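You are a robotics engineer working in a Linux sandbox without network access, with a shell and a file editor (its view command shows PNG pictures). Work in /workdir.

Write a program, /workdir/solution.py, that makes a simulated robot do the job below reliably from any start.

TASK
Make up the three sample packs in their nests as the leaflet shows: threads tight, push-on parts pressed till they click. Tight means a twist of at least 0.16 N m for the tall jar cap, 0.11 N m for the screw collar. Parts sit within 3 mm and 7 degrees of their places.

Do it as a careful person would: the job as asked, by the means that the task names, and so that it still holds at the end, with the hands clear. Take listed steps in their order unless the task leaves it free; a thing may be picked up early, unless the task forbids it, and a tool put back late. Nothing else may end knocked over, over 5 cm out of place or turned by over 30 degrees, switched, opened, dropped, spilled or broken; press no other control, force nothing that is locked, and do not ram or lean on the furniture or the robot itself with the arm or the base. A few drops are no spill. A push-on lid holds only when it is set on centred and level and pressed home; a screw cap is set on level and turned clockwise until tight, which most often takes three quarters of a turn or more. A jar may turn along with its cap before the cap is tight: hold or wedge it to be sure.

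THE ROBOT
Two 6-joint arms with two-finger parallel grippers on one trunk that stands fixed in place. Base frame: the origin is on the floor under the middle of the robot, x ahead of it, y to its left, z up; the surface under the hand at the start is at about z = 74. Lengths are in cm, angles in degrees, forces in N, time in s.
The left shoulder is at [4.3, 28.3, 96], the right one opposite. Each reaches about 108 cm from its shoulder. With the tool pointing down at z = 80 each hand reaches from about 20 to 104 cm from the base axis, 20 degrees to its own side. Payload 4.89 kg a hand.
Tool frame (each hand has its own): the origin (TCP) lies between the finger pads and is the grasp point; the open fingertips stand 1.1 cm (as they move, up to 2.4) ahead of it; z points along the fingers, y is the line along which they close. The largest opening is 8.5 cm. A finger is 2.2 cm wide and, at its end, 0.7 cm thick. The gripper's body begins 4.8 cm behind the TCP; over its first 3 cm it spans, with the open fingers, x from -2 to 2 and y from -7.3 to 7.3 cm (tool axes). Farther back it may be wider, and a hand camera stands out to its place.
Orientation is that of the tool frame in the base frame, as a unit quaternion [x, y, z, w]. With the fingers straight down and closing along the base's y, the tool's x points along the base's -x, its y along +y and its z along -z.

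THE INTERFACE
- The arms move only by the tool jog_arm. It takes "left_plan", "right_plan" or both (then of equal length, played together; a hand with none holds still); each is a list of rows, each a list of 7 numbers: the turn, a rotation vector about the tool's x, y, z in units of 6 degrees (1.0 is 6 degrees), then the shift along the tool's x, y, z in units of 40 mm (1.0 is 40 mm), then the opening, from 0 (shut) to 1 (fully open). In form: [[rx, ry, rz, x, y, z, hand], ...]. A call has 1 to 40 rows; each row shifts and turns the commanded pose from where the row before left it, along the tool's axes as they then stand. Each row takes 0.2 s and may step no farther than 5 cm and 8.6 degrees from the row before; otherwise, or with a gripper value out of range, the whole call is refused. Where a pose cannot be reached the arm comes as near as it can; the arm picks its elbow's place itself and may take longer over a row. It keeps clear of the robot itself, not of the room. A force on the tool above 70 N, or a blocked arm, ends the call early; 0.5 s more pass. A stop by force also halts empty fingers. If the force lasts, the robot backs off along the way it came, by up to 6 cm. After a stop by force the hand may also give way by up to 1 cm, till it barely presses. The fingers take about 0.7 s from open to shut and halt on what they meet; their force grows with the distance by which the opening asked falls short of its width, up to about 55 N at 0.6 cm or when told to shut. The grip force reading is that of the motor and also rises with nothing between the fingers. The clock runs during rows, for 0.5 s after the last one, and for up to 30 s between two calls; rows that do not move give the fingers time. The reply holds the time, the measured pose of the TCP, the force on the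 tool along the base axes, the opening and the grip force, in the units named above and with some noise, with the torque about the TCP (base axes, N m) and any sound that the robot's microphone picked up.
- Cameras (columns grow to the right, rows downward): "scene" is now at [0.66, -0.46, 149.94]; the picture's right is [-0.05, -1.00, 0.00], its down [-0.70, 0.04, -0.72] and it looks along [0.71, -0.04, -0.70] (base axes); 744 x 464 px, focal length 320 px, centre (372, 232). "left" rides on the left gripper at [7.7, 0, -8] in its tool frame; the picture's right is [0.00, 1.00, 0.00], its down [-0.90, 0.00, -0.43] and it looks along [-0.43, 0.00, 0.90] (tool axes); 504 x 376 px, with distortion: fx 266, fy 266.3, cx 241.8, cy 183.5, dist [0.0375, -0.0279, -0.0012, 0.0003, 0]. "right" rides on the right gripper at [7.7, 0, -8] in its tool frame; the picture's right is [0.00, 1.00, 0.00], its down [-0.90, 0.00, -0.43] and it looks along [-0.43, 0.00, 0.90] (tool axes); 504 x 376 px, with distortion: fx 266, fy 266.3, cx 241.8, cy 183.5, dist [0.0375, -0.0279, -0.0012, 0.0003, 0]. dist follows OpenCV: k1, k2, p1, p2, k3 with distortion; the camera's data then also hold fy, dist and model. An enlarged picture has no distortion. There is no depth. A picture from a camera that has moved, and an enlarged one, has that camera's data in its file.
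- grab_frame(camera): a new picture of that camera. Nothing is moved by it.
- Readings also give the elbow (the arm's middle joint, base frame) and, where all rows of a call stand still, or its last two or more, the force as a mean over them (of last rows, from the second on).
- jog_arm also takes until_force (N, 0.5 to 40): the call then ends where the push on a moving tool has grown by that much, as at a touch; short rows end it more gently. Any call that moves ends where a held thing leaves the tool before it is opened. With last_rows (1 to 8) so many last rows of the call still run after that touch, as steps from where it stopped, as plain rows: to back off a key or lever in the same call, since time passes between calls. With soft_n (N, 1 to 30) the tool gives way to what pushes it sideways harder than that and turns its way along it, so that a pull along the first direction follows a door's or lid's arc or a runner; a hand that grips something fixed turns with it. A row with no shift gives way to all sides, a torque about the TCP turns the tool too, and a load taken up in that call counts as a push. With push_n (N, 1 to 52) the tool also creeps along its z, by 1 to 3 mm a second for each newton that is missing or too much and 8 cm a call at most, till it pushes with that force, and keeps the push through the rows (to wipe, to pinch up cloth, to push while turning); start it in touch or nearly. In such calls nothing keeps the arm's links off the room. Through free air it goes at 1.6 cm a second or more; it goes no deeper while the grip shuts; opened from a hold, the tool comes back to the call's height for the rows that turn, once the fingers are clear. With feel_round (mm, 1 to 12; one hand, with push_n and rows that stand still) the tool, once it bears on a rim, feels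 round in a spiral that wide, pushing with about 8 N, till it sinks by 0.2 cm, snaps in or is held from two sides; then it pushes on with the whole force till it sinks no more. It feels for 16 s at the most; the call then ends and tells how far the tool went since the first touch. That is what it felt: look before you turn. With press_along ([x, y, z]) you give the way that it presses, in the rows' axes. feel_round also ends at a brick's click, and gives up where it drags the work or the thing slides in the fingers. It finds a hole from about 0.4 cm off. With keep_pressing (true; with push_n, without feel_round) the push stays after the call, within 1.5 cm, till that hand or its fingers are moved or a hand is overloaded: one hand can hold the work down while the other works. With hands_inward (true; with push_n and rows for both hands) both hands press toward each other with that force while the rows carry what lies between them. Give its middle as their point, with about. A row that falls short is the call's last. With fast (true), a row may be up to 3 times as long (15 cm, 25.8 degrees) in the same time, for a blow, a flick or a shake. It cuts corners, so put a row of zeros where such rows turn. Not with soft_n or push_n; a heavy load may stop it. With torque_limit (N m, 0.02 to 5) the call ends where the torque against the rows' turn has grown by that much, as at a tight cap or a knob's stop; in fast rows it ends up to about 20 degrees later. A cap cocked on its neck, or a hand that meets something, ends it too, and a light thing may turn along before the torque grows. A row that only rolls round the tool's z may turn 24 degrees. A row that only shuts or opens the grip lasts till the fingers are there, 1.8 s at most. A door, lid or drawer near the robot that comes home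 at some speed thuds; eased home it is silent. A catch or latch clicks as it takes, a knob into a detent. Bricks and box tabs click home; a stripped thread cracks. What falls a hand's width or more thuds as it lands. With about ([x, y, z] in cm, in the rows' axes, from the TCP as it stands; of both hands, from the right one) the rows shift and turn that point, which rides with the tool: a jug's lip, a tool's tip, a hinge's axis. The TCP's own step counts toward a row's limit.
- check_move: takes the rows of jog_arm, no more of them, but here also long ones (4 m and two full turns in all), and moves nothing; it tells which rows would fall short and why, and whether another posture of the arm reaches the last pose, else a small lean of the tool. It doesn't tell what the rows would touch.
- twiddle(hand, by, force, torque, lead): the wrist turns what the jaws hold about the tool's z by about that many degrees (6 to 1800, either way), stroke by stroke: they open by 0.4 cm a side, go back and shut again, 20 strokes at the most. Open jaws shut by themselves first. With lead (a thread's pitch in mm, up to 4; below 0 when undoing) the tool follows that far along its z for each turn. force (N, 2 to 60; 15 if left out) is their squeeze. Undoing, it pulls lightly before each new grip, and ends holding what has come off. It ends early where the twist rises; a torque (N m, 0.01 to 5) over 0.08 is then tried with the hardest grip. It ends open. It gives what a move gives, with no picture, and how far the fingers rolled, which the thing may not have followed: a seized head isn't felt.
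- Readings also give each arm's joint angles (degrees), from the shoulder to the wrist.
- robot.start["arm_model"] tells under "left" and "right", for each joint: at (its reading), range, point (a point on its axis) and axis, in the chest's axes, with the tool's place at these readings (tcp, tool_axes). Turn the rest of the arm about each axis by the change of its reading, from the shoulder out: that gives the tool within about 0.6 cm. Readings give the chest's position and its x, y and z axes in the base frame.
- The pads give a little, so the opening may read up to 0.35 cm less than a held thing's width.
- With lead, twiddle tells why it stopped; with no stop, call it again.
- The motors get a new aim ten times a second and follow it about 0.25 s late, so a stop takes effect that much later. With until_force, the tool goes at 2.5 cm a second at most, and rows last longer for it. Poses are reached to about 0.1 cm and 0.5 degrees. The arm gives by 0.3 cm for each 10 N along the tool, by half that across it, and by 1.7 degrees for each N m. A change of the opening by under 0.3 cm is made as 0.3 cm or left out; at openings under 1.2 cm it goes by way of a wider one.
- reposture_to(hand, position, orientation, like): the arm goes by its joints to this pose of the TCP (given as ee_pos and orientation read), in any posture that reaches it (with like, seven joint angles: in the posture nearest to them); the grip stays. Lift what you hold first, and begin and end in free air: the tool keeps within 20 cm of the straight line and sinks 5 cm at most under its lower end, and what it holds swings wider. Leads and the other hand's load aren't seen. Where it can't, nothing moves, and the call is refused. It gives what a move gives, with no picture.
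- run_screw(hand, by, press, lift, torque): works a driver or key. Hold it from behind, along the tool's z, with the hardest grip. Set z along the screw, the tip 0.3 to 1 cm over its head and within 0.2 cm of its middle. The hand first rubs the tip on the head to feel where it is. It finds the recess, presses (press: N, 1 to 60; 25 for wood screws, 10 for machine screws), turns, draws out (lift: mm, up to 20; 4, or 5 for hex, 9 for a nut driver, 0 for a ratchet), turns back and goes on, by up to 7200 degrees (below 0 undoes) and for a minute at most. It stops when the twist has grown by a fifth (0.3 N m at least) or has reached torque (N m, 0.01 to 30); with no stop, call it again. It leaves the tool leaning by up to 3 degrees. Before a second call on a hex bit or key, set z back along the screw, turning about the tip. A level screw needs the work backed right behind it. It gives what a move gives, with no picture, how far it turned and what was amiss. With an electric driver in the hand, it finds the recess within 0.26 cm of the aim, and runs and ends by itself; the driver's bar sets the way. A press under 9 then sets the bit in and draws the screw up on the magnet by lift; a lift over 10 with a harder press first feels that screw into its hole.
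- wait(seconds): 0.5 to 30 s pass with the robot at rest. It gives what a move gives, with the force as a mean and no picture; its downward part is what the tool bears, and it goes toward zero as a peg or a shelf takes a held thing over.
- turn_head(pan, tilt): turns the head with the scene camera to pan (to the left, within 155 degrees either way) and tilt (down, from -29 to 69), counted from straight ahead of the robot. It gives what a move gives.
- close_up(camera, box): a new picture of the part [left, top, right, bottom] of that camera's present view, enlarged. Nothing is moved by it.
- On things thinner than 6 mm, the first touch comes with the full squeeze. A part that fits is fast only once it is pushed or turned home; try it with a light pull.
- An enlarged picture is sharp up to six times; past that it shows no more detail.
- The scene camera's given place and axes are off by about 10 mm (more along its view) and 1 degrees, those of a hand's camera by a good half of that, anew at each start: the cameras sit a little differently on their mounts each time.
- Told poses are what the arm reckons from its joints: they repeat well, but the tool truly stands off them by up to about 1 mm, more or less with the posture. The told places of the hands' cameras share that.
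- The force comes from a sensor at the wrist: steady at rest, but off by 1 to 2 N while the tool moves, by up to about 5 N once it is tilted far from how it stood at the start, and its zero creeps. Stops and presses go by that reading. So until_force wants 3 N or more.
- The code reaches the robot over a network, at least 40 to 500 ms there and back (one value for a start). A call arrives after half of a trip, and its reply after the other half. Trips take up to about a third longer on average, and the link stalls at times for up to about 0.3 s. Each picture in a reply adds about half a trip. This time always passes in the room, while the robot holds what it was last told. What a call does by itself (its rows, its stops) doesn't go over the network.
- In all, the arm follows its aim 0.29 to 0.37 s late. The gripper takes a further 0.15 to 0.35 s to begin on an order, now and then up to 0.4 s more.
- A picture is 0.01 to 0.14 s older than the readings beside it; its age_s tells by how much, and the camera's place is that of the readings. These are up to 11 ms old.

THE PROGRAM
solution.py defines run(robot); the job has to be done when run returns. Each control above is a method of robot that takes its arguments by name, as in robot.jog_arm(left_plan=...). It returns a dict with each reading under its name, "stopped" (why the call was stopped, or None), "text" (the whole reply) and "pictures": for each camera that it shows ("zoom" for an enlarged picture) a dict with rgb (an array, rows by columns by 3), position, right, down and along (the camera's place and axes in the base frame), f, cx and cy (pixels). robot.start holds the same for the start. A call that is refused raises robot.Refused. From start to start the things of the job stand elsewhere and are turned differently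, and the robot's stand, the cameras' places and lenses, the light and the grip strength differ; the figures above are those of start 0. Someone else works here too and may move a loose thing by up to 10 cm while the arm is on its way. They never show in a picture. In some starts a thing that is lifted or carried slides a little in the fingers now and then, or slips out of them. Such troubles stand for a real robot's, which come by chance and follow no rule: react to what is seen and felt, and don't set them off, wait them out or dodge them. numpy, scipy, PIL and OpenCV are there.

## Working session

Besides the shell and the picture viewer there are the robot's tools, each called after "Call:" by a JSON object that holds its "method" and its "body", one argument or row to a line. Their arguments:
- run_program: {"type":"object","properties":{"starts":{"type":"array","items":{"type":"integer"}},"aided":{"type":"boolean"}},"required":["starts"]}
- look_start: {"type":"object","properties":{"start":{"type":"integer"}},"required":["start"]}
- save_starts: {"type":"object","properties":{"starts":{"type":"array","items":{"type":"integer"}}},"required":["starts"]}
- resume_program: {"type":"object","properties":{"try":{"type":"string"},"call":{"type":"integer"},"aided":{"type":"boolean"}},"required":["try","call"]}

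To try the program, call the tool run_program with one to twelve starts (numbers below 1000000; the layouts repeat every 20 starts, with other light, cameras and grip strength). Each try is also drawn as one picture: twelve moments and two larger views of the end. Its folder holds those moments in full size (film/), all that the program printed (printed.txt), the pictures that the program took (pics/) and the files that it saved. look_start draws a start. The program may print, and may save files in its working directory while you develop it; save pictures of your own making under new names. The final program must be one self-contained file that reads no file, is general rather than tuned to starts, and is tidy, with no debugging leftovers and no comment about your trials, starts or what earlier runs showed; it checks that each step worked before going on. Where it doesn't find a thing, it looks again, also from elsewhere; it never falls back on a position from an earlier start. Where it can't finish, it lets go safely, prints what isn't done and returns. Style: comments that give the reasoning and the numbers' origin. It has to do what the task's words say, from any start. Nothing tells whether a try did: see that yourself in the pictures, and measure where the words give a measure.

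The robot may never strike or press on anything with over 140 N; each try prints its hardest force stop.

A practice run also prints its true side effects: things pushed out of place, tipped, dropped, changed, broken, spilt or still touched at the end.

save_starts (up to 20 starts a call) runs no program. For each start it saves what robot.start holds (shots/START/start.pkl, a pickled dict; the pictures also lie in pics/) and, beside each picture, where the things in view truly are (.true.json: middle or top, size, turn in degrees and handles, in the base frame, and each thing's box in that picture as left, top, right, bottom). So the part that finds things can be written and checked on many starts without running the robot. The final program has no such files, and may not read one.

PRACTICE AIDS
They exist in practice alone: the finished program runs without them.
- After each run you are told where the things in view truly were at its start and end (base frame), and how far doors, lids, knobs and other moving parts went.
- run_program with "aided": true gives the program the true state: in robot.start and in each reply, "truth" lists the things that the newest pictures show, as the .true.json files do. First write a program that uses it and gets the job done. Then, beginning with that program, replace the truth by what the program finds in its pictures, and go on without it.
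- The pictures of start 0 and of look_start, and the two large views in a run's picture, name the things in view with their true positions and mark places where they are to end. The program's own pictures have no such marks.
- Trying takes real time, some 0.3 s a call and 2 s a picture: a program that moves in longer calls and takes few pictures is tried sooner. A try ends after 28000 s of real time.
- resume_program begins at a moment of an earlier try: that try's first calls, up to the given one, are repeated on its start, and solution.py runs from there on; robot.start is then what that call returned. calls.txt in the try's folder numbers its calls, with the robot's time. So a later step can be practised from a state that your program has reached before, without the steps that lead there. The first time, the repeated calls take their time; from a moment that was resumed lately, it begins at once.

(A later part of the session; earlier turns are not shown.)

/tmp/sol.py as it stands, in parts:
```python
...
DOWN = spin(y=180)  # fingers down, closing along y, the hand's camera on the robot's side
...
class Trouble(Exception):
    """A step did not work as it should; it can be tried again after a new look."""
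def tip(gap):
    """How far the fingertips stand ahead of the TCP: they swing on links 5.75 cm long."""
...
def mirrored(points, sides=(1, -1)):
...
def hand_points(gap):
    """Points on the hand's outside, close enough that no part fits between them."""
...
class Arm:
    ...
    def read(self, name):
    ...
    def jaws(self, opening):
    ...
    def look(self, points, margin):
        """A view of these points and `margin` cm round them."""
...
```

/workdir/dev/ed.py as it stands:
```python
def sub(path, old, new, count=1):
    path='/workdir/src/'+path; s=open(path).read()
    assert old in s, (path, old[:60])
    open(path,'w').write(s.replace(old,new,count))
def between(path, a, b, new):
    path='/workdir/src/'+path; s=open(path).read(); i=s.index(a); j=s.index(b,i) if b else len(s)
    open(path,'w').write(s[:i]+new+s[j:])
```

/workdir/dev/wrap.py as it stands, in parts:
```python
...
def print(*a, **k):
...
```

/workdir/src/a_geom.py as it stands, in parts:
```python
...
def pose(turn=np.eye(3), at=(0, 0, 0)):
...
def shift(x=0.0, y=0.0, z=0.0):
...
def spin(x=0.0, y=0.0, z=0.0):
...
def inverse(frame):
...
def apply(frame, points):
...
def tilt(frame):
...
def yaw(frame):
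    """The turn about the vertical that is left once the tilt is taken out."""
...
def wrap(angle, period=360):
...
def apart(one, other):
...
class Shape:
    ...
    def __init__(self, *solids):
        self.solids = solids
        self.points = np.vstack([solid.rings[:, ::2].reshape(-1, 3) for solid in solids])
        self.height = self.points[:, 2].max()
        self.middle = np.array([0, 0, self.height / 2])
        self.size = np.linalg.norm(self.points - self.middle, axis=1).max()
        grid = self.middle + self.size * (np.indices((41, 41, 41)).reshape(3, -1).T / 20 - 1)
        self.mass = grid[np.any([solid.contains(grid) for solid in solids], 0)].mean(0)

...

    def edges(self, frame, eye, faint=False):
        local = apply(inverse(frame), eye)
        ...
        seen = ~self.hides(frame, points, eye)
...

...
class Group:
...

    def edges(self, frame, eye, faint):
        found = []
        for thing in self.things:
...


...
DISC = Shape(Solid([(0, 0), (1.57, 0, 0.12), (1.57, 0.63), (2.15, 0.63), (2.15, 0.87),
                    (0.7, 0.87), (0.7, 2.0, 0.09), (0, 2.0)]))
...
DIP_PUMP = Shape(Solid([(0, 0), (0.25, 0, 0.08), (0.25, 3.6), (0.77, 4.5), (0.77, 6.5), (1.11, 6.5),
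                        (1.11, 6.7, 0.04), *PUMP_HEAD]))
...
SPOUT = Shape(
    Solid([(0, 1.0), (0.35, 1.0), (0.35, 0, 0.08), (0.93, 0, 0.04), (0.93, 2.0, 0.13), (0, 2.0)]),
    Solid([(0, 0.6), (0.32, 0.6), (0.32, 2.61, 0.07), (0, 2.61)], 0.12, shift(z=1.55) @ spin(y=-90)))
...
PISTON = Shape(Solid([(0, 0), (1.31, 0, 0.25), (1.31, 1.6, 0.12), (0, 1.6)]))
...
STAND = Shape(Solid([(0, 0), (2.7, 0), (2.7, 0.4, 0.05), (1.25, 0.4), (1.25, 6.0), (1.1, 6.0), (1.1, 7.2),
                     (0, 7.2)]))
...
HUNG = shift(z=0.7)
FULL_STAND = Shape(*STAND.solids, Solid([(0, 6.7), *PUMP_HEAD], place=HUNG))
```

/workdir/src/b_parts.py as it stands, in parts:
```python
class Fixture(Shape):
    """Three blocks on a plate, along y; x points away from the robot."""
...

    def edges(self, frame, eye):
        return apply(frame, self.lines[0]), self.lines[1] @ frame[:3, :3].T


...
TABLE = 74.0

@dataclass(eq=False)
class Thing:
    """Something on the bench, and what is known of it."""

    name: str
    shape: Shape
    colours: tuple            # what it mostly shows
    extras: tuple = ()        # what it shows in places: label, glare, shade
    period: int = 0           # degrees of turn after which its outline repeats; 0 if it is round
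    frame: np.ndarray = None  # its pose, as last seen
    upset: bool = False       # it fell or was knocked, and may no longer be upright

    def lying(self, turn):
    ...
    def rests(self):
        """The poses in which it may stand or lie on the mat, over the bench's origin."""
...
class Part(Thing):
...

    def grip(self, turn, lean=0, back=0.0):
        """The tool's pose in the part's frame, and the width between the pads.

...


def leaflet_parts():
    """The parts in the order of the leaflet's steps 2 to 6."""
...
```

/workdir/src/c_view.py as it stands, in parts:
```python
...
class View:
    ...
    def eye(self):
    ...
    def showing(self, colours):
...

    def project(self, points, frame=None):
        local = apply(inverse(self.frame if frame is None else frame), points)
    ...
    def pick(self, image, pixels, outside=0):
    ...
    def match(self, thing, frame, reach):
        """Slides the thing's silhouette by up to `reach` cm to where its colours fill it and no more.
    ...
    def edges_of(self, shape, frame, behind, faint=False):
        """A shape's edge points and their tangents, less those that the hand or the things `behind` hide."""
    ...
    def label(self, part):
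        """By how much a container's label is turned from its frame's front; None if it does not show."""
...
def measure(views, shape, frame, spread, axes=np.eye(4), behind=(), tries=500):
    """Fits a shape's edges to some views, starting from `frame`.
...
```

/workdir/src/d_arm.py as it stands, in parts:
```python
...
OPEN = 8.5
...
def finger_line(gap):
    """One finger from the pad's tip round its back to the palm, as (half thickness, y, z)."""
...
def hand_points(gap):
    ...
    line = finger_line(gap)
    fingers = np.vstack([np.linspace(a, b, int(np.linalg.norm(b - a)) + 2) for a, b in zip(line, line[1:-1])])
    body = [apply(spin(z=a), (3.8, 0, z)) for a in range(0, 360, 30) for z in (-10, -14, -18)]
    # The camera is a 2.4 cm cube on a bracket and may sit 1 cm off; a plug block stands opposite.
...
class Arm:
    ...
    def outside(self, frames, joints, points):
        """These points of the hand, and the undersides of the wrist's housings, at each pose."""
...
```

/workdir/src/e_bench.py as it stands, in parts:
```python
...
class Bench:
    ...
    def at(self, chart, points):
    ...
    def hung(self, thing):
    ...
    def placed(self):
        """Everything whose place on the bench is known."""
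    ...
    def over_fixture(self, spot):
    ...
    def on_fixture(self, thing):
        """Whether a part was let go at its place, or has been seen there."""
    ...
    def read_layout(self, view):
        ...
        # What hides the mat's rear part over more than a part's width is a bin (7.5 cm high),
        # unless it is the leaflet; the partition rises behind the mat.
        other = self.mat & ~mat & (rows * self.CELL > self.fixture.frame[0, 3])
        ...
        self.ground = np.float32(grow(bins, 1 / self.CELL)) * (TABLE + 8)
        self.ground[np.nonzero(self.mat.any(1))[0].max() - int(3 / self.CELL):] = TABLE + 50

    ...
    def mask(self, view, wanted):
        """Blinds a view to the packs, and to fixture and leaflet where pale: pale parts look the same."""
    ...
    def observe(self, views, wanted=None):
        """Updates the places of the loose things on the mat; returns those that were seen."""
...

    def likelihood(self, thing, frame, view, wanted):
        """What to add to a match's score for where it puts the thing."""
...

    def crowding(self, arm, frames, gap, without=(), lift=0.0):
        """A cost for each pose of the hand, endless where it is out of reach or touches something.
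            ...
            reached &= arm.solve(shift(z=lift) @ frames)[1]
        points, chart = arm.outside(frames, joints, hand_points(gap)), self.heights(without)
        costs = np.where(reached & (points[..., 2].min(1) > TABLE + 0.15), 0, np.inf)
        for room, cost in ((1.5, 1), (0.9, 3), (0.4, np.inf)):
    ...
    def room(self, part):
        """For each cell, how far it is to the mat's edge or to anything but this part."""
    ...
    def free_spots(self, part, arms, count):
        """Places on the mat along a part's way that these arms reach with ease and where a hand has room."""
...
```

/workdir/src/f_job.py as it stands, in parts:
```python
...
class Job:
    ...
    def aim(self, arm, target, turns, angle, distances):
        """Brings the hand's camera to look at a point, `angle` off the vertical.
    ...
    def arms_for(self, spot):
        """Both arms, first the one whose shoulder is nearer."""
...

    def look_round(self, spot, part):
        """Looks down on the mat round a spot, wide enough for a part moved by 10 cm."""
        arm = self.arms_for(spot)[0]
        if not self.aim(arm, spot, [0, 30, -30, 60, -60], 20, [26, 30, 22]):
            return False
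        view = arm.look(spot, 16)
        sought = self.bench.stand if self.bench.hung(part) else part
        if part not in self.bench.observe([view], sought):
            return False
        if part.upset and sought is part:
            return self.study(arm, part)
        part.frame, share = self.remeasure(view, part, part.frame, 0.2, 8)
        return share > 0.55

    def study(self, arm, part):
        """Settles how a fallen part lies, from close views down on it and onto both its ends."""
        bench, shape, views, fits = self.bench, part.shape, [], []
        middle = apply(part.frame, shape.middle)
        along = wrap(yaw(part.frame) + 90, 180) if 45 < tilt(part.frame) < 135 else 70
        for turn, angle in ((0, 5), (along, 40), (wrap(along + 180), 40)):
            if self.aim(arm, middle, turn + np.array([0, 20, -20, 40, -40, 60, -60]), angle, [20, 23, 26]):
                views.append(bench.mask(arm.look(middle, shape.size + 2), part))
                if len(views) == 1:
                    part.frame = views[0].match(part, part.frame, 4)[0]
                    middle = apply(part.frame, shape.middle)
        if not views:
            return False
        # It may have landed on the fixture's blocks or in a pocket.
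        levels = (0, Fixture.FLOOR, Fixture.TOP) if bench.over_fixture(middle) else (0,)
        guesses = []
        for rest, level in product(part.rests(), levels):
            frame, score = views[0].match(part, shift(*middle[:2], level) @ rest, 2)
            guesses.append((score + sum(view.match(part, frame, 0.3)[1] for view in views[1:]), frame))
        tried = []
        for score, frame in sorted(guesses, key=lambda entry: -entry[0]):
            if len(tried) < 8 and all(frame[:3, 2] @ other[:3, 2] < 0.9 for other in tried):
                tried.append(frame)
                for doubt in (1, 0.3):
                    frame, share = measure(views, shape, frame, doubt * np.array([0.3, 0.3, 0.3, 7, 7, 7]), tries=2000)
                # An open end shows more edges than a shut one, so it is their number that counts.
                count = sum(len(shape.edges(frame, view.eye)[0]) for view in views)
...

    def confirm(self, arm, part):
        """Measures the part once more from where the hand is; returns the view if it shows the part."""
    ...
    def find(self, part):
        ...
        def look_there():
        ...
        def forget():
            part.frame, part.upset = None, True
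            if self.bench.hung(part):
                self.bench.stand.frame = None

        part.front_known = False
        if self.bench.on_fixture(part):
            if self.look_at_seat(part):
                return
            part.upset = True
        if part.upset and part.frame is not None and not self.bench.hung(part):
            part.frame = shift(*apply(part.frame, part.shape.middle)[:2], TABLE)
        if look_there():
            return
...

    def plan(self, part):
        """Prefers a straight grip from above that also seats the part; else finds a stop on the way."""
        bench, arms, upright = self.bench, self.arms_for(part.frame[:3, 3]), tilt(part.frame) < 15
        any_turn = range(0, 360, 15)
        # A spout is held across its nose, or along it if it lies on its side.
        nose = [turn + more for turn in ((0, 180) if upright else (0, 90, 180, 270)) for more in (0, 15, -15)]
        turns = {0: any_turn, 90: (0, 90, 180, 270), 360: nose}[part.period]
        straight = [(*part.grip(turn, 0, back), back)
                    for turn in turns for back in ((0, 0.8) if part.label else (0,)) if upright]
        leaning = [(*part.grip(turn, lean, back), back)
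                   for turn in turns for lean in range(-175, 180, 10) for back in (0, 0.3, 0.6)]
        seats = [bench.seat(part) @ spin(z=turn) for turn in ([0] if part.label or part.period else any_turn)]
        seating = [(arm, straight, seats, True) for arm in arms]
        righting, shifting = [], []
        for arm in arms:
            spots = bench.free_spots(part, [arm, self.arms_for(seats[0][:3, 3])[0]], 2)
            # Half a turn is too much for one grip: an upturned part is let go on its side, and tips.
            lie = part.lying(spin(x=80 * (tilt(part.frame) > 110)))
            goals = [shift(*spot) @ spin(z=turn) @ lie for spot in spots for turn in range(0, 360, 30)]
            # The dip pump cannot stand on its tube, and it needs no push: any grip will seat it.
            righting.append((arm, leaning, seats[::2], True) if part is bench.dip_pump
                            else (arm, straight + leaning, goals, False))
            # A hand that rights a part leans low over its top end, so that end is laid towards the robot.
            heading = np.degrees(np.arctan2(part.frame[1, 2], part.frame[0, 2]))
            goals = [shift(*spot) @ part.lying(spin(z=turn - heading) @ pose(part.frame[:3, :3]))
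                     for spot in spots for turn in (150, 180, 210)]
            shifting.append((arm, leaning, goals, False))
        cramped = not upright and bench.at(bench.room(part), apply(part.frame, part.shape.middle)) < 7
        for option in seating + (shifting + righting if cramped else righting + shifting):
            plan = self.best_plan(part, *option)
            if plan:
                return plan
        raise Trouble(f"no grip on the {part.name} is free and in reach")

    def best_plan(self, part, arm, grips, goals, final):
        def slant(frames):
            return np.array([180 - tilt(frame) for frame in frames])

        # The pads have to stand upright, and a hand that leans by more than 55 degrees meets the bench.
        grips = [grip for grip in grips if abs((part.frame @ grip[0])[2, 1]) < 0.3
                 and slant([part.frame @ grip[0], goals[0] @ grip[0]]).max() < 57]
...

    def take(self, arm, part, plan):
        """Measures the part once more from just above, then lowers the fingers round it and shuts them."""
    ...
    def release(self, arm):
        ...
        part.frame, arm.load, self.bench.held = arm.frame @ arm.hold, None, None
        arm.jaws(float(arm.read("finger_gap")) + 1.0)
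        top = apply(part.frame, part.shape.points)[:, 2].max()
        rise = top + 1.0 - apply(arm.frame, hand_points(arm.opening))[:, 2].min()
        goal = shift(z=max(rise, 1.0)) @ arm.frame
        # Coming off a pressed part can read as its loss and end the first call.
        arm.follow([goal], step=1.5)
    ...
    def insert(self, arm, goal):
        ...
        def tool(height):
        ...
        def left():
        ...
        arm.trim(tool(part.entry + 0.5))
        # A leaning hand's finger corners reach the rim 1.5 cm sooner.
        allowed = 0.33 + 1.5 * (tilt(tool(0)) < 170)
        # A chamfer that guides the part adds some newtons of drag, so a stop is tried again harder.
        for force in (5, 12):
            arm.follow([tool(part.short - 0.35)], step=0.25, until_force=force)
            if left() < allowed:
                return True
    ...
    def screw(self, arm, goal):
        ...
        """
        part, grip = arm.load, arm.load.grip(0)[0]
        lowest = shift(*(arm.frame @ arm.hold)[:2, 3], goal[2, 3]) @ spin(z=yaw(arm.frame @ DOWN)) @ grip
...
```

```bash
cd /workdir && cat > /tmp/e4.py <<'EOF'
exec(open('/workdir/dev/ed.py').read())
sub('b_parts.py', '''    def edges(self, frame, eye):
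        return apply(frame, self.lines[0])''', '''    def edges(self, frame, eye, faint):
        return apply(frame, self.lines[0])''')
sub('a_geom.py', "    def edges(self, frame, eye, faint=False):", "    def edges(self, frame, eye, faint):")
sub('e_bench.py', "int(3 / self.CELL):] = TABLE + 50", "int(6 / self.CELL):] = TABLE + 50")
sub('e_bench.py', "unless it is the leaflet; the partition rises behind the mat.", "unless it is the leaflet. The partition rises at the mat's far edge, which shows only to 3 cm.")
sub('a_geom.py', '''        self.height = self.points[:, 2].max()
''', '''        self.skin = np.vstack([np.linspace(a, b, int(np.linalg.norm(b[0] - a[0]) / 0.15) + 1, False)[:, ::2]
                               for solid in solids for a, b in zip(solid.rings, solid.rings[1:])][:]
                              if False else
                              [np.linspace(a, b, int(np.linalg.norm(b[0] - a[0]) / 0.15) + 1, False)[:, ::2].reshape(-1, 3)
                               for solid in solids for a, b in zip(solid.rings, solid.rings[1:])])
        self.height = self.points[:, 2].max()
''')
between('a_geom.py', "        self.skin = ", "        self.height = self.points", '''        bands = [band for solid in solids for band in zip(solid.rings[:-1, ::2], solid.rings[1:, ::2])]
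        self.skin = np.vstack([ring for a, b in bands
                               for ring in np.linspace(a, b, int(np.linalg.norm(b[0] - a[0]) / 0.15) + 1, False)])
''')
between('b_parts.py', "    def grip(self, turn, lean=0", "def leaflet_parts", '''    def grip(self, turn, back=0.0):
        """The tool's pose in the part's frame for the grip from above, its fingertips `back` cm higher."""
        return spin(z=turn) @ shift(z=self.bite + back) @ DOWN @ shift(z=-tip(self.width))

    def firmest_grip(self, hand, frames):
        """The best grip with the hand turned so in the part's frame, and clear of the mat at these poses.

        Returns the tool's pose, the width between the pads and a cost; None if there is no such grip.
        """
        x, y, z = apply(inverse(hand), self.shape.skin).T
        tips = np.mgrid[x.min() - 0.6:x.max() + 0.7:0.2, :1, z.min() + 0.3:z.max():0.2].reshape(3, -1).T
        corners = mirrored([(1.1, self.width / 2 + 1, 0)])
        for frame in frames:
            tips = tips[apply(frame @ hand, tips[:, None] + corners)[..., 2].min(1) > TABLE + 0.2]
        # The pads are 2.2 cm wide and 4 cm long. They stop on the widest place within 0.15 cm of them.
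        beside, up = abs(x - tips[:, :1]), tips[:, 2:] - z
        half = (abs(y) * (beside < 1.25) * (up > -0.15)).max(1, keepdims=True)
        bearing = (beside < 1.05) * np.clip(up, 0, 0.8)
        firm = np.minimum(*[(bearing * (side * y > half - 0.03)).sum(1) for side in (1, -1)])
        sound = (firm > 0.5) & (half[:, 0] > 0.6) & ((up * (beside < 2.2)).max(1) < 4)
        if not sound.any():
            return None
        # Seven points of the skin make a line of 1 cm, along which a part does not swing.
        costs = np.maximum(1 - firm / 5.6, 0) * 3 + np.linalg.norm(apply(hand, tips) - self.shape.mass, axis=1) / 5
        best = np.where(sound, costs, np.inf).argmin()
        width = 2 * half[best, 0]
        return hand @ shift(*tips[best]) @ shift(z=-tip(width)), width, costs[best]


''')
sub('c_view.py', '''    def project(self, points, frame=None):''', '''    def shows(self, part, frame):
        """Whether a part's own colour is where its top would be; a rim under it can lend it edges."""
        top = part.shape.points[part.shape.points[:, 2] > part.shape.height - 0.2] * [0.93, 0.93, 1]
        return self.pick(self.showing(part.colours), self.project(apply(frame, top))).mean() > 0.25

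    def project(self, points, frame=None):''')
between('f_job.py', "    def look_round(self", "    def confirm(self", '''    def look_round(self, spot, part):
        """Looks down on the mat round a spot, wide enough for a part moved by 10 cm."""
        arm = self.arms_for(spot)[0]
        if not self.aim(arm, spot, [0, 30, -30, 60, -60], 20, [26, 30, 22]):
            return False
        view = arm.look(spot, 16)
        sought = self.bench.stand if self.bench.hung(part) else part
        if part not in self.bench.observe([view], sought):
            return False
        if part.upset and sought is part:
            return self.study(arm, part)
        part.frame, share = self.remeasure(view, part, part.frame, 0.2, 8)
        return share > 0.55 and (sought is part or view.shows(part, part.frame))

    def study(self, arm, part):
        """Settles how a fallen part lies, from close views down on it and onto both its ends."""
        views, middle = [], apply(part.frame, part.shape.middle)
        along = wrap(yaw(part.frame) + 90, 180) if 45 < tilt(part.frame) < 135 else 70
        for turn, angle in ((0, 5), (along, 40), (wrap(along + 180), 40)):
            if self.aim(arm, middle, turn + np.array([0, 20, -20, 40, -40, 60, -60]), angle, [20, 23, 26]):
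                views.append(self.bench.mask(arm.look(middle, part.shape.size + 2), part))
                if len(views) == 1:
                    part.frame = views[0].match(part, part.frame, 4)[0]
                    middle = apply(part.frame, part.shape.middle)
        return bool(views) and self.bench.observe_fallen(views, part)

    def look_at_seat(self, part):
        """Measures a part that was let go on or over its pack; False if it is not there."""
        seat = self.bench.seat(part)
        nearer, turned = self.arms_for(seat[:3, 3])[0], spin(z=yaw(inverse(seat) @ part.frame))
        # The barrel's wall dims the piston too much; that is looked at down the bore.
        angle, distances = (0, [20, 22, 24]) if part.shape is PISTON else (38, [17, 19, 22, 25])
        for arm, turns in ((self.active or nearer, [0, 15, -15]), (nearer, [50, -50, 30, -30])):
            if not self.aim(arm, apply(seat, part.shape.middle), yaw(seat) + np.array(turns), angle, distances):
                continue
            frames = [seat @ turned @ shift(z=height) for height in (0, part.short, part.entry)]
            view = arm.look([apply(frame, part.shape.points) for frame in frames], 0.7)
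            # The wider search is for a cocked part. It finds more chance edges, so it has to fit better.
            for (way, needed), frame in product(((0.1, 0.6), (0.4, 0.78)), frames):
                frame, share = self.remeasure(view, part, frame, way, 20 * way)
                if share > needed and (not part.upset or view.shows(part, frame)):
                    front = view.label(part) if part.label else 0
                    part.frame, part.front_known = frame @ spin(z=front or 0), front is not None
                    return True
        return False

    def remeasure(self, view, part, frame, way, turn):
        """A part's pose from its edges, given about how far off and turned `frame` may be."""
        bench, lying = self.bench, tilt(frame) > 10
        spread = [way, way, 0.07, 0, 0, turn if part.period or lying else 0]
        behind = [bench.stand] if bench.hung(part) else []
        if bench.on_fixture(part):
            spread[2:5], behind = way * np.array([1.5, 15, 15]), [bench.fixture, *bench.pack(part)]
        elif lying:
            spread[2:5], behind = (0.1, 3, 3), bench.neighbours(part)
        return measure([view], part.shape, frame, spread, behind=behind)

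''')
sub('f_job.py', '''        part.front_known = False
        if self.bench.on_fixture(part):
            if self.look_at_seat(part):
                return
            part.upset = True
        if part.upset and part.frame is not None and not self.bench.hung(part):
            part.frame = shift(*apply(part.frame, part.shape.middle)[:2], TABLE)
''', '''        bench, part.front_known = self.bench, False
        if bench.on_fixture(part):
            if self.look_at_seat(part):
                return
            part.upset = True
        if part.upset and part.frame is not None:
            below = shift(*apply(part.frame, part.shape.middle)[:2], TABLE)
            if part is bench.dip_pump and bench.stand.frame is not None:
                # It may have dropped back into its stand.
                bench.stand.shape, part.frame = FULL_STAND, bench.stand.frame @ HUNG
                if look_there():
                    return
                bench.stand.shape = STAND
            part.frame = below
''')
sub('f_job.py', '''            if self.bench.hung(part):
                self.bench.stand.frame = None
''', '''            if bench.hung(part):
                bench.stand.frame = None
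''')
sub('e_bench.py', '''    def likelihood(self''', '''    def neighbours(self, part):
        return [thing for thing in self.placed() if thing not in (part, self.leaflet)
                and apart(thing.frame, part.frame) < thing.shape.size + 10]

    def observe_fallen(self, views, part):
        """Fits the likeliest ways that a part may lie to close views, and keeps the best; False if none fits."""
        middle, behind, guesses, tried, fits = apply(part.frame, part.shape.middle), self.neighbours(part), [], [], []
        # It may have landed on the fixture's blocks or in a pocket.
        for rest, level in product(part.rests(), (0, Fixture.FLOOR, Fixture.TOP) if self.over_fixture(middle) else [0]):
            frame, score = views[0].match(part, shift(*middle[:2], level) @ rest, 2)
            guesses.append((score + sum(view.match(part, frame, 0.3)[1] for view in views[1:]), frame))
        for score, frame in sorted(guesses, key=lambda entry: -entry[0]):
            axes = [0, 2] if part.period == 360 else [2]
            if len(tried) == 10 or any((frame * other)[:3, axes].sum(0).min() > 0.95 for other in tried):
                continue
            tried.append(frame)
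            for doubt in (1, 0.3):
                spread = doubt * np.array([0.3, 0.3, 0.3, 7, 7, 7])
                frame = measure(views, part.shape, frame, spread, behind=behind, tries=2000)[0]
            # Each edge that shows counts for a pose, each that is missing against it: an open end has more.
            edges = [view.edges_of(part.shape, frame, behind, faint=True) for view in views]
            fits.append((sum((view.support(*e) - 0.45).sum() for view, e in zip(views, edges) if len(e[0])), frame))
        evidence, frame = max(fits, key=lambda entry: entry[0])
        if evidence < 10 * len(views) or views[0].match(part, frame, 0)[1] < 0.5:
            return False
        part.frame = frame
        if tilt(frame) < 8 and abs(frame[2, 3] - TABLE) < 0.3:
            x, y, _ = apply(frame, part.shape.middle)
            part.frame, part.upset = shift(x, y, TABLE) @ spin(z=yaw(frame)), False
        return True

    def likelihood(self''')
between('f_job.py', "    def plan(self, part):", "    def take(self", '''    def plan(self, part):
        """Prefers a grip from above that also seats the part; else finds a stop on the mat on the way."""
        bench, arms, upright = self.bench, self.arms_for(part.frame[:3, 3]), tilt(part.frame) < 15
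        any_turn = range(0, 360, 15)
        seats = [bench.seat(part) @ spin(z=turn) for turn in ([0] if part.label or part.period else any_turn)]
        heading = np.degrees(np.arctan2(part.frame[1, 2], part.frame[0, 2]))

        def seating():
            if upright:
                # A spout is held across its nose; a container may be held higher up.
                turns = {0: any_turn, 90: range(0, 360, 90), 360: (0, 15, 165, 180, 195, 345)}[part.period]
                return [Grip(part.grip(turn, back), part.width, 2 * back, np.eye(4))
                        for turn in turns for back in ((0, 0.8) if part.label else (0,))]
            # The dip pump cannot stand on its tube, and it needs no push: any grip on its head will seat it.
            return self.leaning_grips(part, lambda hand: np.eye(4), part.entry) if part is bench.dip_pump else []

        def righting():
            # Half a turn is too much for one grip: an upturned part is let go on its side.
            return self.leaning_grips(part, lambda hand: part.lying(spin(*80 * (tilt(part.frame) > 120) * np.cross(
                hand[:3, 2], (0, 0, -1)) / max(np.linalg.norm(hand[:2, 2]), 1e-6)))) * (part is not bench.dip_pump)

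        def shifting():
            # A hand that rights a part leans low over its top end, so that end is laid towards the robot.
            return self.leaning_grips(part, lambda hand: part.lying(spin(z=180 - heading) @ pose(part.frame[:3, :3])))

        stops = [(righting, range(0, 360, 30)), (shifting, (-30, 0, 30))]
        if not upright and bench.at(bench.room(part), apply(part.frame, part.shape.middle)) < 7:
            stops.reverse()
        for find_grips, turns in [(seating, None), *stops]:
            grips = find_grips()
            for arm in arms if grips else ():
                spots = bench.free_spots(part, [arm, self.arms_for(seats[0][:3, 3])[0]], 2) if turns else ()
                places = [shift(*spot) @ spin(z=turn) for spot in spots for turn in turns] or seats
                plan = self.best_plan(part, arm, grips, places, final=not turns)
                if plan:
                    return plan
        raise Trouble(f"no grip on the {part.name} is free and in reach")

    @staticmethod
    def leaning_grips(part, lie_for, rim=0.0):
        """Grips from all sides. `lie_for` tells how each would leave the part, `rim` how high that is to be held."""
        grips = []
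        for turn, lean in product(range(0, 360, 90 if part.period == 90 else 15), range(-175, 180, 10)):
            hand = spin(z=turn) @ spin(y=lean) @ DOWN
            frames = [part.frame, shift(z=TABLE - rim) @ lie_for(hand)]
            # The pads have to stand upright, and a hand that leans by more than 55 degrees meets the bench.
            if all(abs((frame @ hand)[2, 1]) < 0.2 and tilt(frame @ hand) > 123 for frame in frames):
                found = part.firmest_grip(hand, frames)
                grips += [Grip(*found, lie_for(hand))] if found else []
        return grips

    def best_plan(self, part, arm, grips, places, final):
        def slant(frames):
            return np.array([180 - tilt(frame) for frame in frames])

        # What bears the part is no obstacle: the grip is chosen to clear that.
        bench, pack = self.bench, self.bench.pack(part)
        support = [bench.stand] if bench.hung(part) else pack * bench.on_fixture(part)
        width, picks = max(grip.width for grip in grips), np.array([part.frame @ grip.tool for grip in grips])
        # 0.8 cm of play on each side, or half that where the part stands close to others.
        for play in (1.6, 0.8):
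            costs, joints = bench.crowding(arm, picks, width + play, [part, *support], lift=4.0)
            costs += (slant(picks) / 25 + 8 * abs(picks[:, 2, 1]) + [grip.cost for grip in grips]
                      + abs(joints - arm.joints)[:, 5] / 300)
            pairs = [(i, place @ grips[i].lie) for i in np.argsort(costs)[:30] if costs[i] < np.inf for place in places]
            if not pairs:
                continue
            chosen = [i for i, _ in pairs]
            puts = [shift(z=part.short * final) @ goal @ grips[i].tool for i, goal in pairs]
            lift = part.entry - part.short + 2 if final else 4.0
            totals, ends = bench.crowding(arm, puts, width + 1.0, [part, *pack * final], lift)
            totals += costs[chosen] + slant(puts) / 25 + abs(ends - joints[chosen])[:, 5] / 200
            # The camera sees most from the robot's side, and the arm has most room there.
            totals += abs(ends[:, 5]) / 300
            if totals.min() < np.inf:
                i, goal = pairs[totals.argmin()]
                return Plan(arm, grips[i].tool, grips[i].width, width + play, goal, final)
        return None

''')
sub('f_job.py', '''@dataclass
class Plan:''', '''@dataclass
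class Grip:
    """The tool's pose in a part's frame, the width that it holds, and how it leaves the part at the next place."""

    tool: np.ndarray
    width: float
    cost: float
    lie: np.ndarray


@dataclass
class Plan:''')
sub('f_job.py', "arm.load.grip(0)[0]", "arm.load.grip(0)")
sub('f_job.py', '''        # A leaning hand's finger corners reach the rim 1.5 cm sooner.
        allowed = 0.33 + 1.5 * (tilt(tool(0)) < 170)
''', '')
sub('f_job.py', "left() < allowed", "left() < 0.33", 2)
sub('f_job.py', '''        arm.jaws(float(arm.read("finger_gap")) + 1.0)
        top = apply(part.frame, part.shape.points)[:, 2].max()
        rise = top + 1.0 - apply(arm.frame, hand_points(arm.opening))[:, 2].min()
        goal = shift(z=max(rise, 1.0)) @ arm.frame
''', '''        gap = float(arm.read("finger_gap"))
        heights = apply(part.frame, part.shape.points)[:, 2] - apply(arm.frame, hand_points(gap))[:, 2].min()
        across = abs(apply(arm.hold, part.shape.points)[heights > 0.4, 1])
        arm.jaws(max(2 * across.max(initial=0) + 0.7, gap + 1.0))
        goal = shift(z=max(heights.max(), 0) + 1.0) @ arm.frame
''')
EOF
python3 /tmp/e4.py && cat dev/plans.py
```

```text
exec(open('/workdir/dev/load.py').read())
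import json
class R0: pass
for n in map(int,sys.argv[1:]):
    rb=R0(); rb.start=pickle.load(open(f'/workdir/shots/{n}/start.pkl','rb')); job=Job(rb); b=job.bench
    T={}
    for m in (n%20,n%20+20):
        for f in glob.glob(f'/workdir/shots/{m}/pics/*.true.json'):
            for t in json.load(open(f))['things']: T[t['name']]=t
    pic=rb.start['pictures']['scene']
    try: b.read_layout(View(pic,camera_frame(pic)))
    except Trouble as e: print(n,e); continue
    v=View(pic,camera_frame(pic)); offs=[]
    for p in b.parts[:3]+[b.parts[9],b.parts[3],b.parts[5]]:
        c=v.candidates(p,p.rests())
        if c and p.name in T:
            o=min((np.array(T[p.name]['centre'][:2])-f[:2,3] for f,s in c),key=np.linalg.norm)
            if np.linalg.norm(o)<6: offs.append(o)
    off=np.median(offs,0); b.mat[:]=0; b.read_layout(View(pic,shift(*off)@camera_frame(pic)))
    b.ground[:int(100/b.CELL)]=0
    for p in [*b.parts,b.stand]:
        if p.name in T: p.frame=true_frame({'truth':T},p) if p is not b.stand else shift(*T[p.name]['centre'][:2],74)
    out=[]
    for p in b.parts:
        if p.frame is None: out.append(p.name+':?'); continue
        for k in range(3):
            t=time.time()
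            try: pl=job.plan(p); arm=pl.arm
            except Trouble as e: out.append(f'{p.name}:FAIL {p.frame[:3,3]}'); break
            if pl.final:
                if pl.opening<pl.width+1: out.append(p.name+':narrow')
                if arm is not job.arms_for(p.frame[:3,3])[0]: out.append(p.name+':other')
                if 0:
                    arm.load=p; low=pl.goal@pl.grip
                    print(p.name,b.crowding(arm,[low@spin(z=a) for a in range(0,360,15)],p.width+1,[p,*b.pack(p)])[0]); arm.load=None
                break
            out.append(f'{p.name}:via {p.frame[:2,3]}->{pl.goal[:2,3]} slant {180-tilt(p.frame@pl.grip):.0f} {time.time()-t:.1f}s'); p.frame=pl.goal
        if p is b.dip_pump: b.stand.shape=STAND
        p.frame,p.fitted=b.seat(p),True
    print(n,off,b.fixture.frame[:2,3],b.leaflet.frame is not None,out,flush=True)
```

```bash
cd /workdir && cat > /tmp/e5.py <<'EOF'
exec(open('/workdir/dev/ed.py').read())
between('f_job.py', "        def righting():", "        def shifting", '''        def on_its_side(hand):
            return part.lying(max((spin(*angle * hand[:3, 1]) for angle in (80, -80)), key=lambda t: tilt(t @ hand)))

        def righting():
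            # Half a turn is too much for one grip: an upturned part is let go on its side.
            if tilt(part.frame) > 120:
                return self.leaning_grips(part, on_its_side)
            return [] if part is bench.dip_pump else self.leaning_grips(part, lambda hand: np.eye(4))

''')
EOF
python3 /tmp/e5.py; cat > dev/fallen.py <<'EOF'
src=open('/workdir/dev/plans.py').read()
head=src[:src.index("    out=[]")]
body='''
    rng=np.random.default_rng(n)
    for p in b.parts:
        if p.frame is None: continue
        home=p.frame; p.upset=True
        if p is b.dip_pump: b.stand.shape=STAND
        rests=p.rests()
        for tl in sorted({round(tilt(r)) for r in rests}-{0}):
            if p is b.dip_pump and tl==180: continue
            cand=[r for r in rests if round(tilt(r))==tl]
            while True:
                spot=home[:3,3]+rng.uniform()*(b.seat(p)-home)[:3,3]+np.r_[rng.normal(0,5,2),0]
                if b.at(b.room(p),spot)>p.shape.size+0.5: break
            p.frame=shift(*spot[:2])@cand[rng.integers(len(cand))]
            steps=[]; t=time.time()
            for k in range(6):
                try: pl=job.plan(p)
                except Trouble as e: steps.append(f'FAIL at {p.frame[:2,3].round()} tilt {tilt(p.frame):.0f} room {b.at(b.room(p),apply(p.frame,p.shape.middle)):.1f}'); break
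                steps.append(f'{pl.arm.side[0]}{180-tilt(p.frame@pl.grip):.0f}/{180-tilt(pl.goal@pl.grip):.0f}w{pl.width:.1f}>{"seat" if pl.final else round(tilt(pl.goal))}')
                if pl.final: break
                g=pl.goal; m=apply(g,p.shape.middle)
                if tilt(g)>5:
                    r=min(rests,key=lambda r:-(r*g)[:3,[0,2] if p.period==360 else [2]].sum()); g=shift(*m[:2])@r
                p.frame=g
            print(n,p.name,tl,*steps,f'{time.time()-t:.0f}s',flush=True)
        p.frame,p.fitted,p.upset=b.seat(p),True,False
'''
exec(head+body)
EOF
export OPENBLAS_NUM_THREADS=1; (python3 dev/fallen.py 16 > /tmp/f0.txt 2>&1 & python3 dev/fallen.py 17 > /tmp/f1.txt 2>&1; wait); cat /tmp/f0.txt; grep -c . /tmp/f1.txt; grep FAIL /tmp/f1.txt
```

```text
16 square jar 90 l5/5w5.2>90 l55/35w5.2>0 l0/0w5.2>seat 2s
16 square jar 180 l45/55w5.2>80 l45/45w5.2>0 r0/0w5.2>seat 1s
16 square bottle 90 r45/45w3.8>0 r0/0w3.8>seat 1s
16 square bottle 180 r55/45w3.8>80 r35/55w3.8>0 r0/0w3.8>seat 2s
16 airless barrel 90 r5/5w3.4>90 r35/55w3.4>0 r0/0w3.4>seat 2s
16 airless barrel 180 r5/5w3.4>180 r45/55w3.4>80 r35/55w3.4>0 r0/0w3.4>seat 40s
16 refill pod 44 l1/1w3.8>44 l9/35w3.8>0 r0/0w4.4>seat 5s
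16 refill pod 86 l1/1w3.8>86 l41/45w3.8>0 l0/0w4.4>seat 2s
16 refill pod 180 l5/5w3.8>180 l45/55w3.8>80 r31/55w3.8>0 l0/0w4.4>seat 14s
16 dip tube pump 84 r29/55w1.3>seat 0s
16 follower piston 90 r5/5w2.6>90 r35/55w2.6>0 l0/0w2.6>seat 1s
16 follower piston 180 r5/5w2.3>180 r55/45w2.6>80 r45/45w2.6>0 r0/0w2.6>seat 2s
16 sealing disc 144 l19/45w4.3>80 l9/55w4.3>80 l49/15w4.3>80 l49/15w4.3>80 l49/15w4.3>80 l19/45w4.3>80 4s
16 sealing disc 180 l45/55w4.3>80 l19/45w4.3>80 l19/45w4.3>80 l19/45w4.3>80 l19/45w4.3>80 l19/45w4.3>80 3s
16 screw collar 90 l5/5w3.1>90 l35/55w3.1>0 l0/0w3.1>seat 1s
16 screw collar 180 r55/45w3.1>80 r45/45w3.1>0 r0/0w3.1>seat 2s
16 airless pump 68 r13/13w3.4>68 r23/45w3.4>0 r0/0w3.4>seat 1s
16 airless pump 90 r5/5w3.4>90 r45/45w3.4>0 r0/0w3.4>seat 1s
16 airless pump 110 r5/5w3.4>110 l5/5w3.4>110 l5/5w3.4>110 l5/5w3.4>110 l5/5w3.4>110 l5/5w3.4>110 6s
16 airless pump 142 r3/3w3.4>142 r7/55w3.4>80 r35/55w3.4>0 r0/0w3.4>seat 4s
16 airless pump 180 r5/5w3.4>180 r45/55w3.4>80 r35/55w3.4>0 r0/0w3.4>seat 6s
16 tall jar cap 90 l35/55w5.5>0 l0/0w5.5>seat 1s
16 tall jar cap 180 l5/5w5.5>180 l45/55w5.5>80 l45/45w5.5>0 l0/0w5.5>seat 14s
16 spout head 36 r1/1w1.9>36 l11/25w1.9>0 l0/0w1.9>seat 2s
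16 spout head 90 r45/45w1.9>90 l5/5w1.9>90 l5/5w1.9>90 l5/5w1.9>90 l5/5w1.9>90 l5/5w1.9>90 2s
16 spout head 134 l1/1w1.9>134 l49/5w1.9>80 r5/5w1.9>90 r5/5w1.9>90 r5/5w1.9>90 r5/5w1.9>90 2s
16 spout head 180 r45/55w1.9>80 r5/5w1.9>90 r5/5w1.9>90 r5/5w1.9>90 r5/5w1.9>90 r5/5w1.9>90 2s
16 airless actuator 90 l5/5w2.2>90 r45/45w2.2>0 r0/0w2.2>seat 1s
16 airless actuator 180 l45/55w2.2>80 l45/45w2.2>0 r0/0w2.2>seat 1s
16 blue overcap 90 l15/15w3.5>90 r45/45w3.5>0 r0/0w3.5>seat 1s
16 blue overcap 180 r15/15w3.5>180 r45/55w3.5>80 r35/55w3.5>0 r0/0w3.5>seat 6s
31
```

```bash
cd /workdir && cat > /tmp/e6.py <<'EOF'
exec(open('/workdir/dev/ed.py').read())
between('f_job.py', "    def plan(self, part):", "    def best_plan(", '''    def plan(self, part):
        """Prefers a grip that also seats the part; else finds a stop on the mat that brings it nearer to that."""
        bench, arms = self.bench, self.arms_for(part.frame[:3, 3])
        seats = [bench.seat(part) @ spin(z=turn) for turn in range(0, 1 if part.label or part.period else 360, 15)]
        stops = [(part.righting_grips, range(0, 360, 30)), (part.shifting_grips, (-30, 0, 30))]
        # Righting takes a hand that leans low, so a part that lies in a tight place is first taken out of it.
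        if 45 < tilt(part.frame) < 135 and bench.at(bench.room(part), apply(part.frame, part.shape.middle)) < 7:
            stops.reverse()
        for find_grips, turns in [(part.seating_grips, ()), *stops]:
            grips = find_grips()
            for arm in arms if grips else ():
                spots = bench.free_spots(part, [arm, self.arms_for(seats[0][:3, 3])[0]], 2)
                places = [shift(*spot) @ spin(z=turn) for spot in spots for turn in turns] or seats
                plan = self.best_plan(part, arm, grips, places, final=not turns)
                if plan:
                    return plan
        raise Trouble(f"no grip on the {part.name} is free and in reach")

''')
between('f_job.py', "@dataclass\nclass Grip:", "@dataclass\nclass Plan:", "")
sub('b_parts.py', "@dataclass(eq=False)\nclass Part(", '''@dataclass
class Grip:
    """The tool's pose in a part's frame, the width that it holds, and how it leaves the part at the next place."""

    tool: np.ndarray
    width: float
    cost: float
    lie: np.ndarray


@dataclass(eq=False)
class Part(''')
between('b_parts.py', "    def firmest_grip(", "def leaflet_parts", '''    def seating_grips(self):
        """The grips that can take the part straight to its seat."""
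        if tilt(self.frame) > 15:
            # The dip pump cannot stand on its tube, and it needs no push: any grip on its head will seat it.
            return self.leaning_grips(lambda hand: np.eye(4), rim=self.entry) if self.shape is DIP_PUMP else []
        # A spout is held across its nose; a container may be held higher up.
        turns = {0: range(0, 360, 15), 90: range(0, 360, 90), 360: (0, 15, 165, 180, 195, 345)}[self.period]
        return [Grip(self.grip(turn, back), self.width, 2 * back, np.eye(4))
                for turn in turns for back in ((0, 0.8) if self.label else (0,))]

    def righting_grips(self):
        """The grips that stand the part on the mat, or bring it a step nearer to standing."""
        def on_its_side(hand):
            turns = [spin(*angle * hand[:3, 1]) for angle in (80, -80)]
            return self.lying(max(turns, key=lambda turn: tilt(turn @ hand)))

        if self.shape is SPOUT and abs(self.frame[2, 1]) > 0.7:
            # On its side it is taken by its ends and let go on its nose, from where it tips towards its foot.
            ends = [spin(z=turn) @ spin(x=side) for turn in range(0, 360, 10) for side in (90, -90)]
            return self.leaning_grips(lambda hand: self.lying(spin(y=-80)), ends)
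        if tilt(self.frame) > 100:
            return self.leaning_grips(on_its_side)
        return [] if self.shape is DIP_PUMP else self.leaning_grips(lambda hand: np.eye(4))

    def shifting_grips(self):
        """The grips that lay it elsewhere as it lies now, with its top towards the robot."""
        heading = np.degrees(np.arctan2(self.frame[1, 2], self.frame[0, 2]))
        return self.leaning_grips(lambda hand: self.lying(spin(z=180 - heading) @ pose(self.frame[:3, :3])))

    def leaning_grips(self, lie_for, hands=(), rim=0.0):
        """Grips from all sides. `lie_for` tells how each leaves the part; its lowest `rim` cm have to stay free."""
        grips, turns = [], range(0, 360, 90 if self.period == 90 else 15)
        for hand in hands or [spin(z=turn) @ spin(y=lean) for turn in turns for lean in range(5, 360, 10)]:
            frames = [self.frame, shift(z=TABLE - rim) @ lie_for(hand)]
            # The pads have to stand upright, and a hand that leans by more than 55 degrees meets the bench.
            if all(abs((frame @ hand)[2, 1]) < 0.2 and tilt(frame @ hand) > 123 for frame in frames):
                found = self.firmest_grip(shift(*self.shape.middle) @ hand, frames)
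                grips += [Grip(*found, lie_for(hand))] if found else []
        return grips

    def firmest_grip(self, hand, frames):
        """Slides a hand along its x and z to the best grip that is clear of the mat with the part at these poses.

        Returns the tool's pose, the width between the pads and a cost; None if there is no such grip.
        """
        x, y, z = apply(inverse(hand), self.shape.skin).T
        tips = np.mgrid[x.min() - 0.6:x.max() + 0.7:0.2, :1, z.min() + 0.3:z.min() + 4:0.2].reshape(3, -1).T
        corners = mirrored([(1.1, self.width / 2 + 1, 0)])
        for frame in frames:
            tips = tips[apply(frame @ hand, tips[:, None] + corners)[..., 2].min(1) > TABLE + 0.2]
        # The pads are 2.2 cm wide and 4 cm long. They stop on the widest place within 0.15 cm of them.
        beside, up = abs(x - tips[:, :1]), tips[:, 2:] - z
        half = (abs(y) * (beside < 1.25) * (up > -0.15)).max(1, keepdims=True)
        bearing = (beside < 1.05) * np.clip(up, 0, 0.8)
        firm = np.minimum(*[(bearing * (side * y > half - 0.03)).sum(1) for side in (1, -1)])
        # Seven points of the skin make a line of 1 cm, on which a part does not swing.
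        costs = 3 * np.maximum(1 - firm / 5.6, 0) + np.linalg.norm(apply(hand, tips) - self.shape.mass, axis=1) / 5
        costs[(firm < 0.5) | (half[:, 0] < 0.6)] = np.inf
        if not np.isfinite(costs).any():
            return None
        best = costs.argmin()
        width = 2 * half[best, 0]
        return hand @ shift(*tips[best]) @ shift(z=-tip(width)), width, costs[best]


''')
s=open('/workdir/dev/fallen.py').read()
s=s.replace("                if tilt(g)>5:\n","                if p.shape is SPOUT and g[2,0]>0.9: g=shift(*m[:2])@[r for r in rests if round(tilt(r))==36][3]\n                elif p.shape is DISC: g=shift(*m[:2],TABLE)\n                elif tilt(g)>5:\n")
open('/workdir/dev/fallen.py','w').write(s)
EOF
python3 /tmp/e6.py; export OPENBLAS_NUM_THREADS=1; (python3 dev/fallen.py 16 3 > /tmp/f0.txt 2>&1 & python3 dev/fallen.py 17 9 > /tmp/f1.txt 2>&1; wait); cat /tmp/f0.txt /tmp/f1.txt | grep -E "spout|dip|disc|FAIL|pump 1|Error|line" ; cat /tmp/f0.txt /tmp/f1.txt | grep -v seat
```

```text
16 dip tube pump 84 r29/55w1.3>seat 0s
16 sealing disc 144 l19/45w4.3>80 l0/0w1.4>seat 1s
16 sealing disc 180 l45/55w4.3>80 l0/0w1.4>seat 1s
16 airless pump 110 r5/5w3.4>110 l5/25w3.4>80 l45/45w3.4>0 r0/0w3.4>seat 1s
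16 airless pump 142 r47/15w3.4>80 r45/45w3.4>0 r0/0w3.4>seat 1s
16 airless pump 180 r45/55w3.4>80 r45/45w3.4>0 r0/0w3.4>seat 1s
16 spout head 36 r11/25w1.9>0 l0/0w1.9>seat 1s
16 spout head 90 r45/45w1.9>90 l26/51w2.0>80 l11/25w1.9>0 l0/0w1.9>seat 1s
16 spout head 134 l1/1w1.9>134 l49/5w1.9>80 r26/51w2.0>80 r21/15w1.9>0 r0/0w1.9>seat 2s
16 spout head 180 r45/55w1.9>80 r36/41w2.0>80 r31/5w1.9>0 r0/0w1.9>seat 1s
3 dip tube pump 84 r39/45w1.3>seat 0s
3 sealing disc 144 l49/15w4.3>80 l0/0w1.4>seat 1s
3 sealing disc 180 l55/45w4.3>80 l0/0w1.4>seat 1s
3 screw collar 90 FAIL at [63. -7.] tilt 90 room 2.7 1s
3 airless pump 110 r5/25w3.4>80 r45/45w3.4>0 r0/0w3.4>seat 1s
3 airless pump 142 r7/55w3.4>80 r45/45w3.4>0 r0/0w3.4>seat 1s
3 airless pump 180 r45/55w3.4>80 r45/45w3.4>0 r0/0w3.4>seat 2s
3 spout head 36 r1/35w1.9>0 l0/0w1.9>seat 0s
3 spout head 90 r35/35w1.9>90 r26/51w2.0>80 r31/5w1.9>0 r0/0w1.9>seat 1s
3 spout head 134 l1/1w1.9>134 l49/5w1.9>80 l26/51w2.0>80 r31/5w1.9>0 r0/0w1.9>seat 2s
3 spout head 180 l55/45w1.9>80 l11/25w1.9>0 l0/0w1.9>seat 1s
17 dip tube pump 84 r39/45w1.3>seat 0s
17 sealing disc 144 l49/15w4.3>80 l0/0w1.4>seat 1s
17 sealing disc 180 l55/45w4.3>80 l0/0w1.4>seat 1s
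17 airless pump 110 r5/5w3.4>110 r5/25w3.4>80 r35/55w3.4>0 r0/0w3.4>seat 1s
17 airless pump 142 r47/15w3.4>80 r35/55w3.4>0 r0/0w3.4>seat 1s
17 airless pump 180 r45/55w3.4>80 r45/45w3.4>0 r0/0w3.4>seat 2s
17 spout head 36 r9/45w1.9>0 r0/0w1.9>seat 1s
17 spout head 90 r5/5w1.9>90 r26/51w2.0>80 l11/25w1.9>0 l0/0w1.9>seat 1s
17 spout head 134 r19/19w1.9>134 r49/5w1.9>80 l26/51w2.0>80 r21/15w1.9>0 r0/0w1.9>seat 2s
17 spout head 180 r55/45w1.9>80 l11/25w1.9>0 l0/0w1.9>seat 1s
9 square jar 90 FAIL at [93. 17.] tilt 90 room 6.3 1s
9 dip tube pump 84 r29/55w1.3>seat 0s
9 sealing disc 144 l39/25w4.3>80 l0/0w1.4>seat 1s
9 sealing disc 180 r45/55w4.3>80 l0/0w1.4>seat 1s
9 airless pump 110 r5/5w3.4>110 r5/25w3.4>80 r45/45w3.4>0 r0/0w3.4>seat 1s
9 airless pump 142 r37/25w3.4>80 r45/45w3.4>0 r0/0w3.4>seat 1s
9 airless pump 180 r45/55w3.4>80 r35/55w3.4>0 r0/0w3.4>seat 1s
9 spout head 36 r9/35w1.9>0 r0/0w1.9>seat 0s
9 spout head 90 r5/5w1.9>90 r26/51w2.0>80 r31/5w1.9>0 r0/0w1.9>seat 1s
9 spout head 134 r9/45w1.9>80 r26/51w2.0>80 r11/25w1.9>0 r0/0w1.9>seat 1s
9 spout head 180 r55/45w1.9>80 r46/31w2.0>80 r31/5w1.9>0 r0/0w1.9>seat 1s
3 screw collar 90 FAIL at [63. -7.] tilt 90 room 2.7 1s
9 square jar 90 FAIL at [93. 17.] tilt 90 room 6.3 1s
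```

```bash
cd /workdir && cat > /tmp/e7.py <<'EOF'
exec(open('/workdir/dev/ed.py').read())
sub('b_parts.py', '''            ends = [spin(z=turn) @ spin(x=side) for turn in range(0, 360, 10) for side in (90, -90)]
            return self.leaning_grips(lambda hand: self.lying(spin(y=-80)), ends)
''', '''            return self.leaning_grips(lambda hand: self.lying(spin(y=-80)))
''')
sub('b_parts.py', "lie_for, hands=(), rim=0.0", "lie_for, rim=0.0")
sub('b_parts.py', '''        for hand in hands or [spin(z=turn) @ spin(y=lean) for turn in turns for lean in range(5, 360, 10)]:
''', '''        across = [spin(z=turn) @ spin(y=lean) for turn in turns for lean in range(5, 360, 10)]
        by_the_ends = [spin(z=turn) @ spin(x=side) for turn in range(0, 360, 10) for side in (90, -90)]
        for hand in across + by_the_ends:
''')
sub('b_parts.py', "(half[:, 0] < 0.6)]", "(half[:, 0] < 0.6) | (half[:, 0] > OPEN / 2 - 0.3)]")
between('f_job.py', "        width, picks = max(", "            costs += (slant(picks)", '''        picks, widths = np.array([part.frame @ grip.tool for grip in grips]), np.array([grip.width for grip in grips])
        # 0.8 cm of play on each side, or half that where the part stands close to others.
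        for play in (1.6, 0.8):
            openings = np.minimum(widths + play, OPEN)
            costs, joints = bench.crowding(arm, picks, openings, [part, *support], lift=4.0)
''')
sub('f_job.py', "bench.crowding(arm, puts, width + 1.0,", "bench.crowding(arm, puts, np.minimum(widths[chosen] + 1, OPEN),")
sub('f_job.py', "grips[i].width, width + play, goal", "widths[i], openings[i], goal")
sub('e_bench.py', "def crowding(self, arm, frames, gap,", "def crowding(self, arm, frames, gaps,")
sub('e_bench.py', "        points, chart = arm.outside(frames, joints, hand_points(gap)), self.heights(without)\n",
"        hands = np.array([hand_points(gap) for gap in np.atleast_1d(gaps)])\n        points, chart = arm.outside(frames, joints, hands), self.heights(without)\n")
sub('d_arm.py', "    fingers = np.vstack([np.linspace(a, b, int(np.linalg.norm(b - a)) + 2) for a, b in zip(line, line[1:-1])])\n",
 "    fingers = np.vstack([np.linspace(a, b, count) for a, b, count in zip(line, line[1:], (2, 2, 5, 3, 7))])\n")
EOF
python3 /tmp/e7.py; export OPENBLAS_NUM_THREADS=1; python3 - <<'EOF'
exec(open('/workdir/dev/load.py').read())
for g in (0,3,8.5):
    l=finger_line(g); print([int(np.linalg.norm(b - a)) + 2 for a, b in zip(l, l[1:-1])], len(hand_points(g)))
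t=time.time(); [hand_points(3.) for _ in range(700)]; print(time.time()-t)
EOF
(python3 dev/fallen.py 16 3 > /tmp/f0.txt 2>&1 & python3 dev/fallen.py 12 9 > /tmp/f1.txt 2>&1; wait);  cat /tmp/f0.txt /tmp/f1.txt | grep -v seat; cat /tmp/f0.txt /tmp/f1.txt | grep -E " [0-9][0-9]s"; grep " 90 " /tmp/f1.txt | head -12
```

```text
[2, 2, 5, 3, 7] 182
[2, 2, 5, 3, 7] 182
[2, 2, 5, 3, 7] 182
0.5931482315063477
12 square jar 90 l45/45w5.2>0 l0/0w5.2>seat 0s
12 square bottle 90 r35/55w3.8>0 l0/0w3.8>seat 1s
12 airless barrel 90 r0/0w7.8>90 r35/55w3.4>0 r0/0w3.4>seat 3s
12 follower piston 90 r5/5w2.6>90 r35/55w2.6>0 r0/0w2.6>seat 1s
12 screw collar 90 r0/0w1.9>90 l35/55w3.1>0 r0/0w3.1>seat 1s
12 airless pump 90 r45/45w3.4>0 r0/0w3.4>seat 1s
12 tall jar cap 90 l35/55w5.5>0 l0/0w5.5>seat 1s
12 spout head 90 r46/31w2.0>80 l11/25w1.9>0 l0/0w1.9>seat 2s
12 airless actuator 90 l0/0w1.6>90 r45/45w2.2>0 r0/0w2.2>seat 1s
12 blue overcap 90 l0/0w3.1>90 r35/55w3.5>0 r0/0w3.5>seat 2s
9 square jar 90 l10/10w4.7>90 l55/35w5.2>0 l0/0w5.2>seat 2s
9 square bottle 90 r35/55w3.8>0 r0/0w3.8>seat 1s
```

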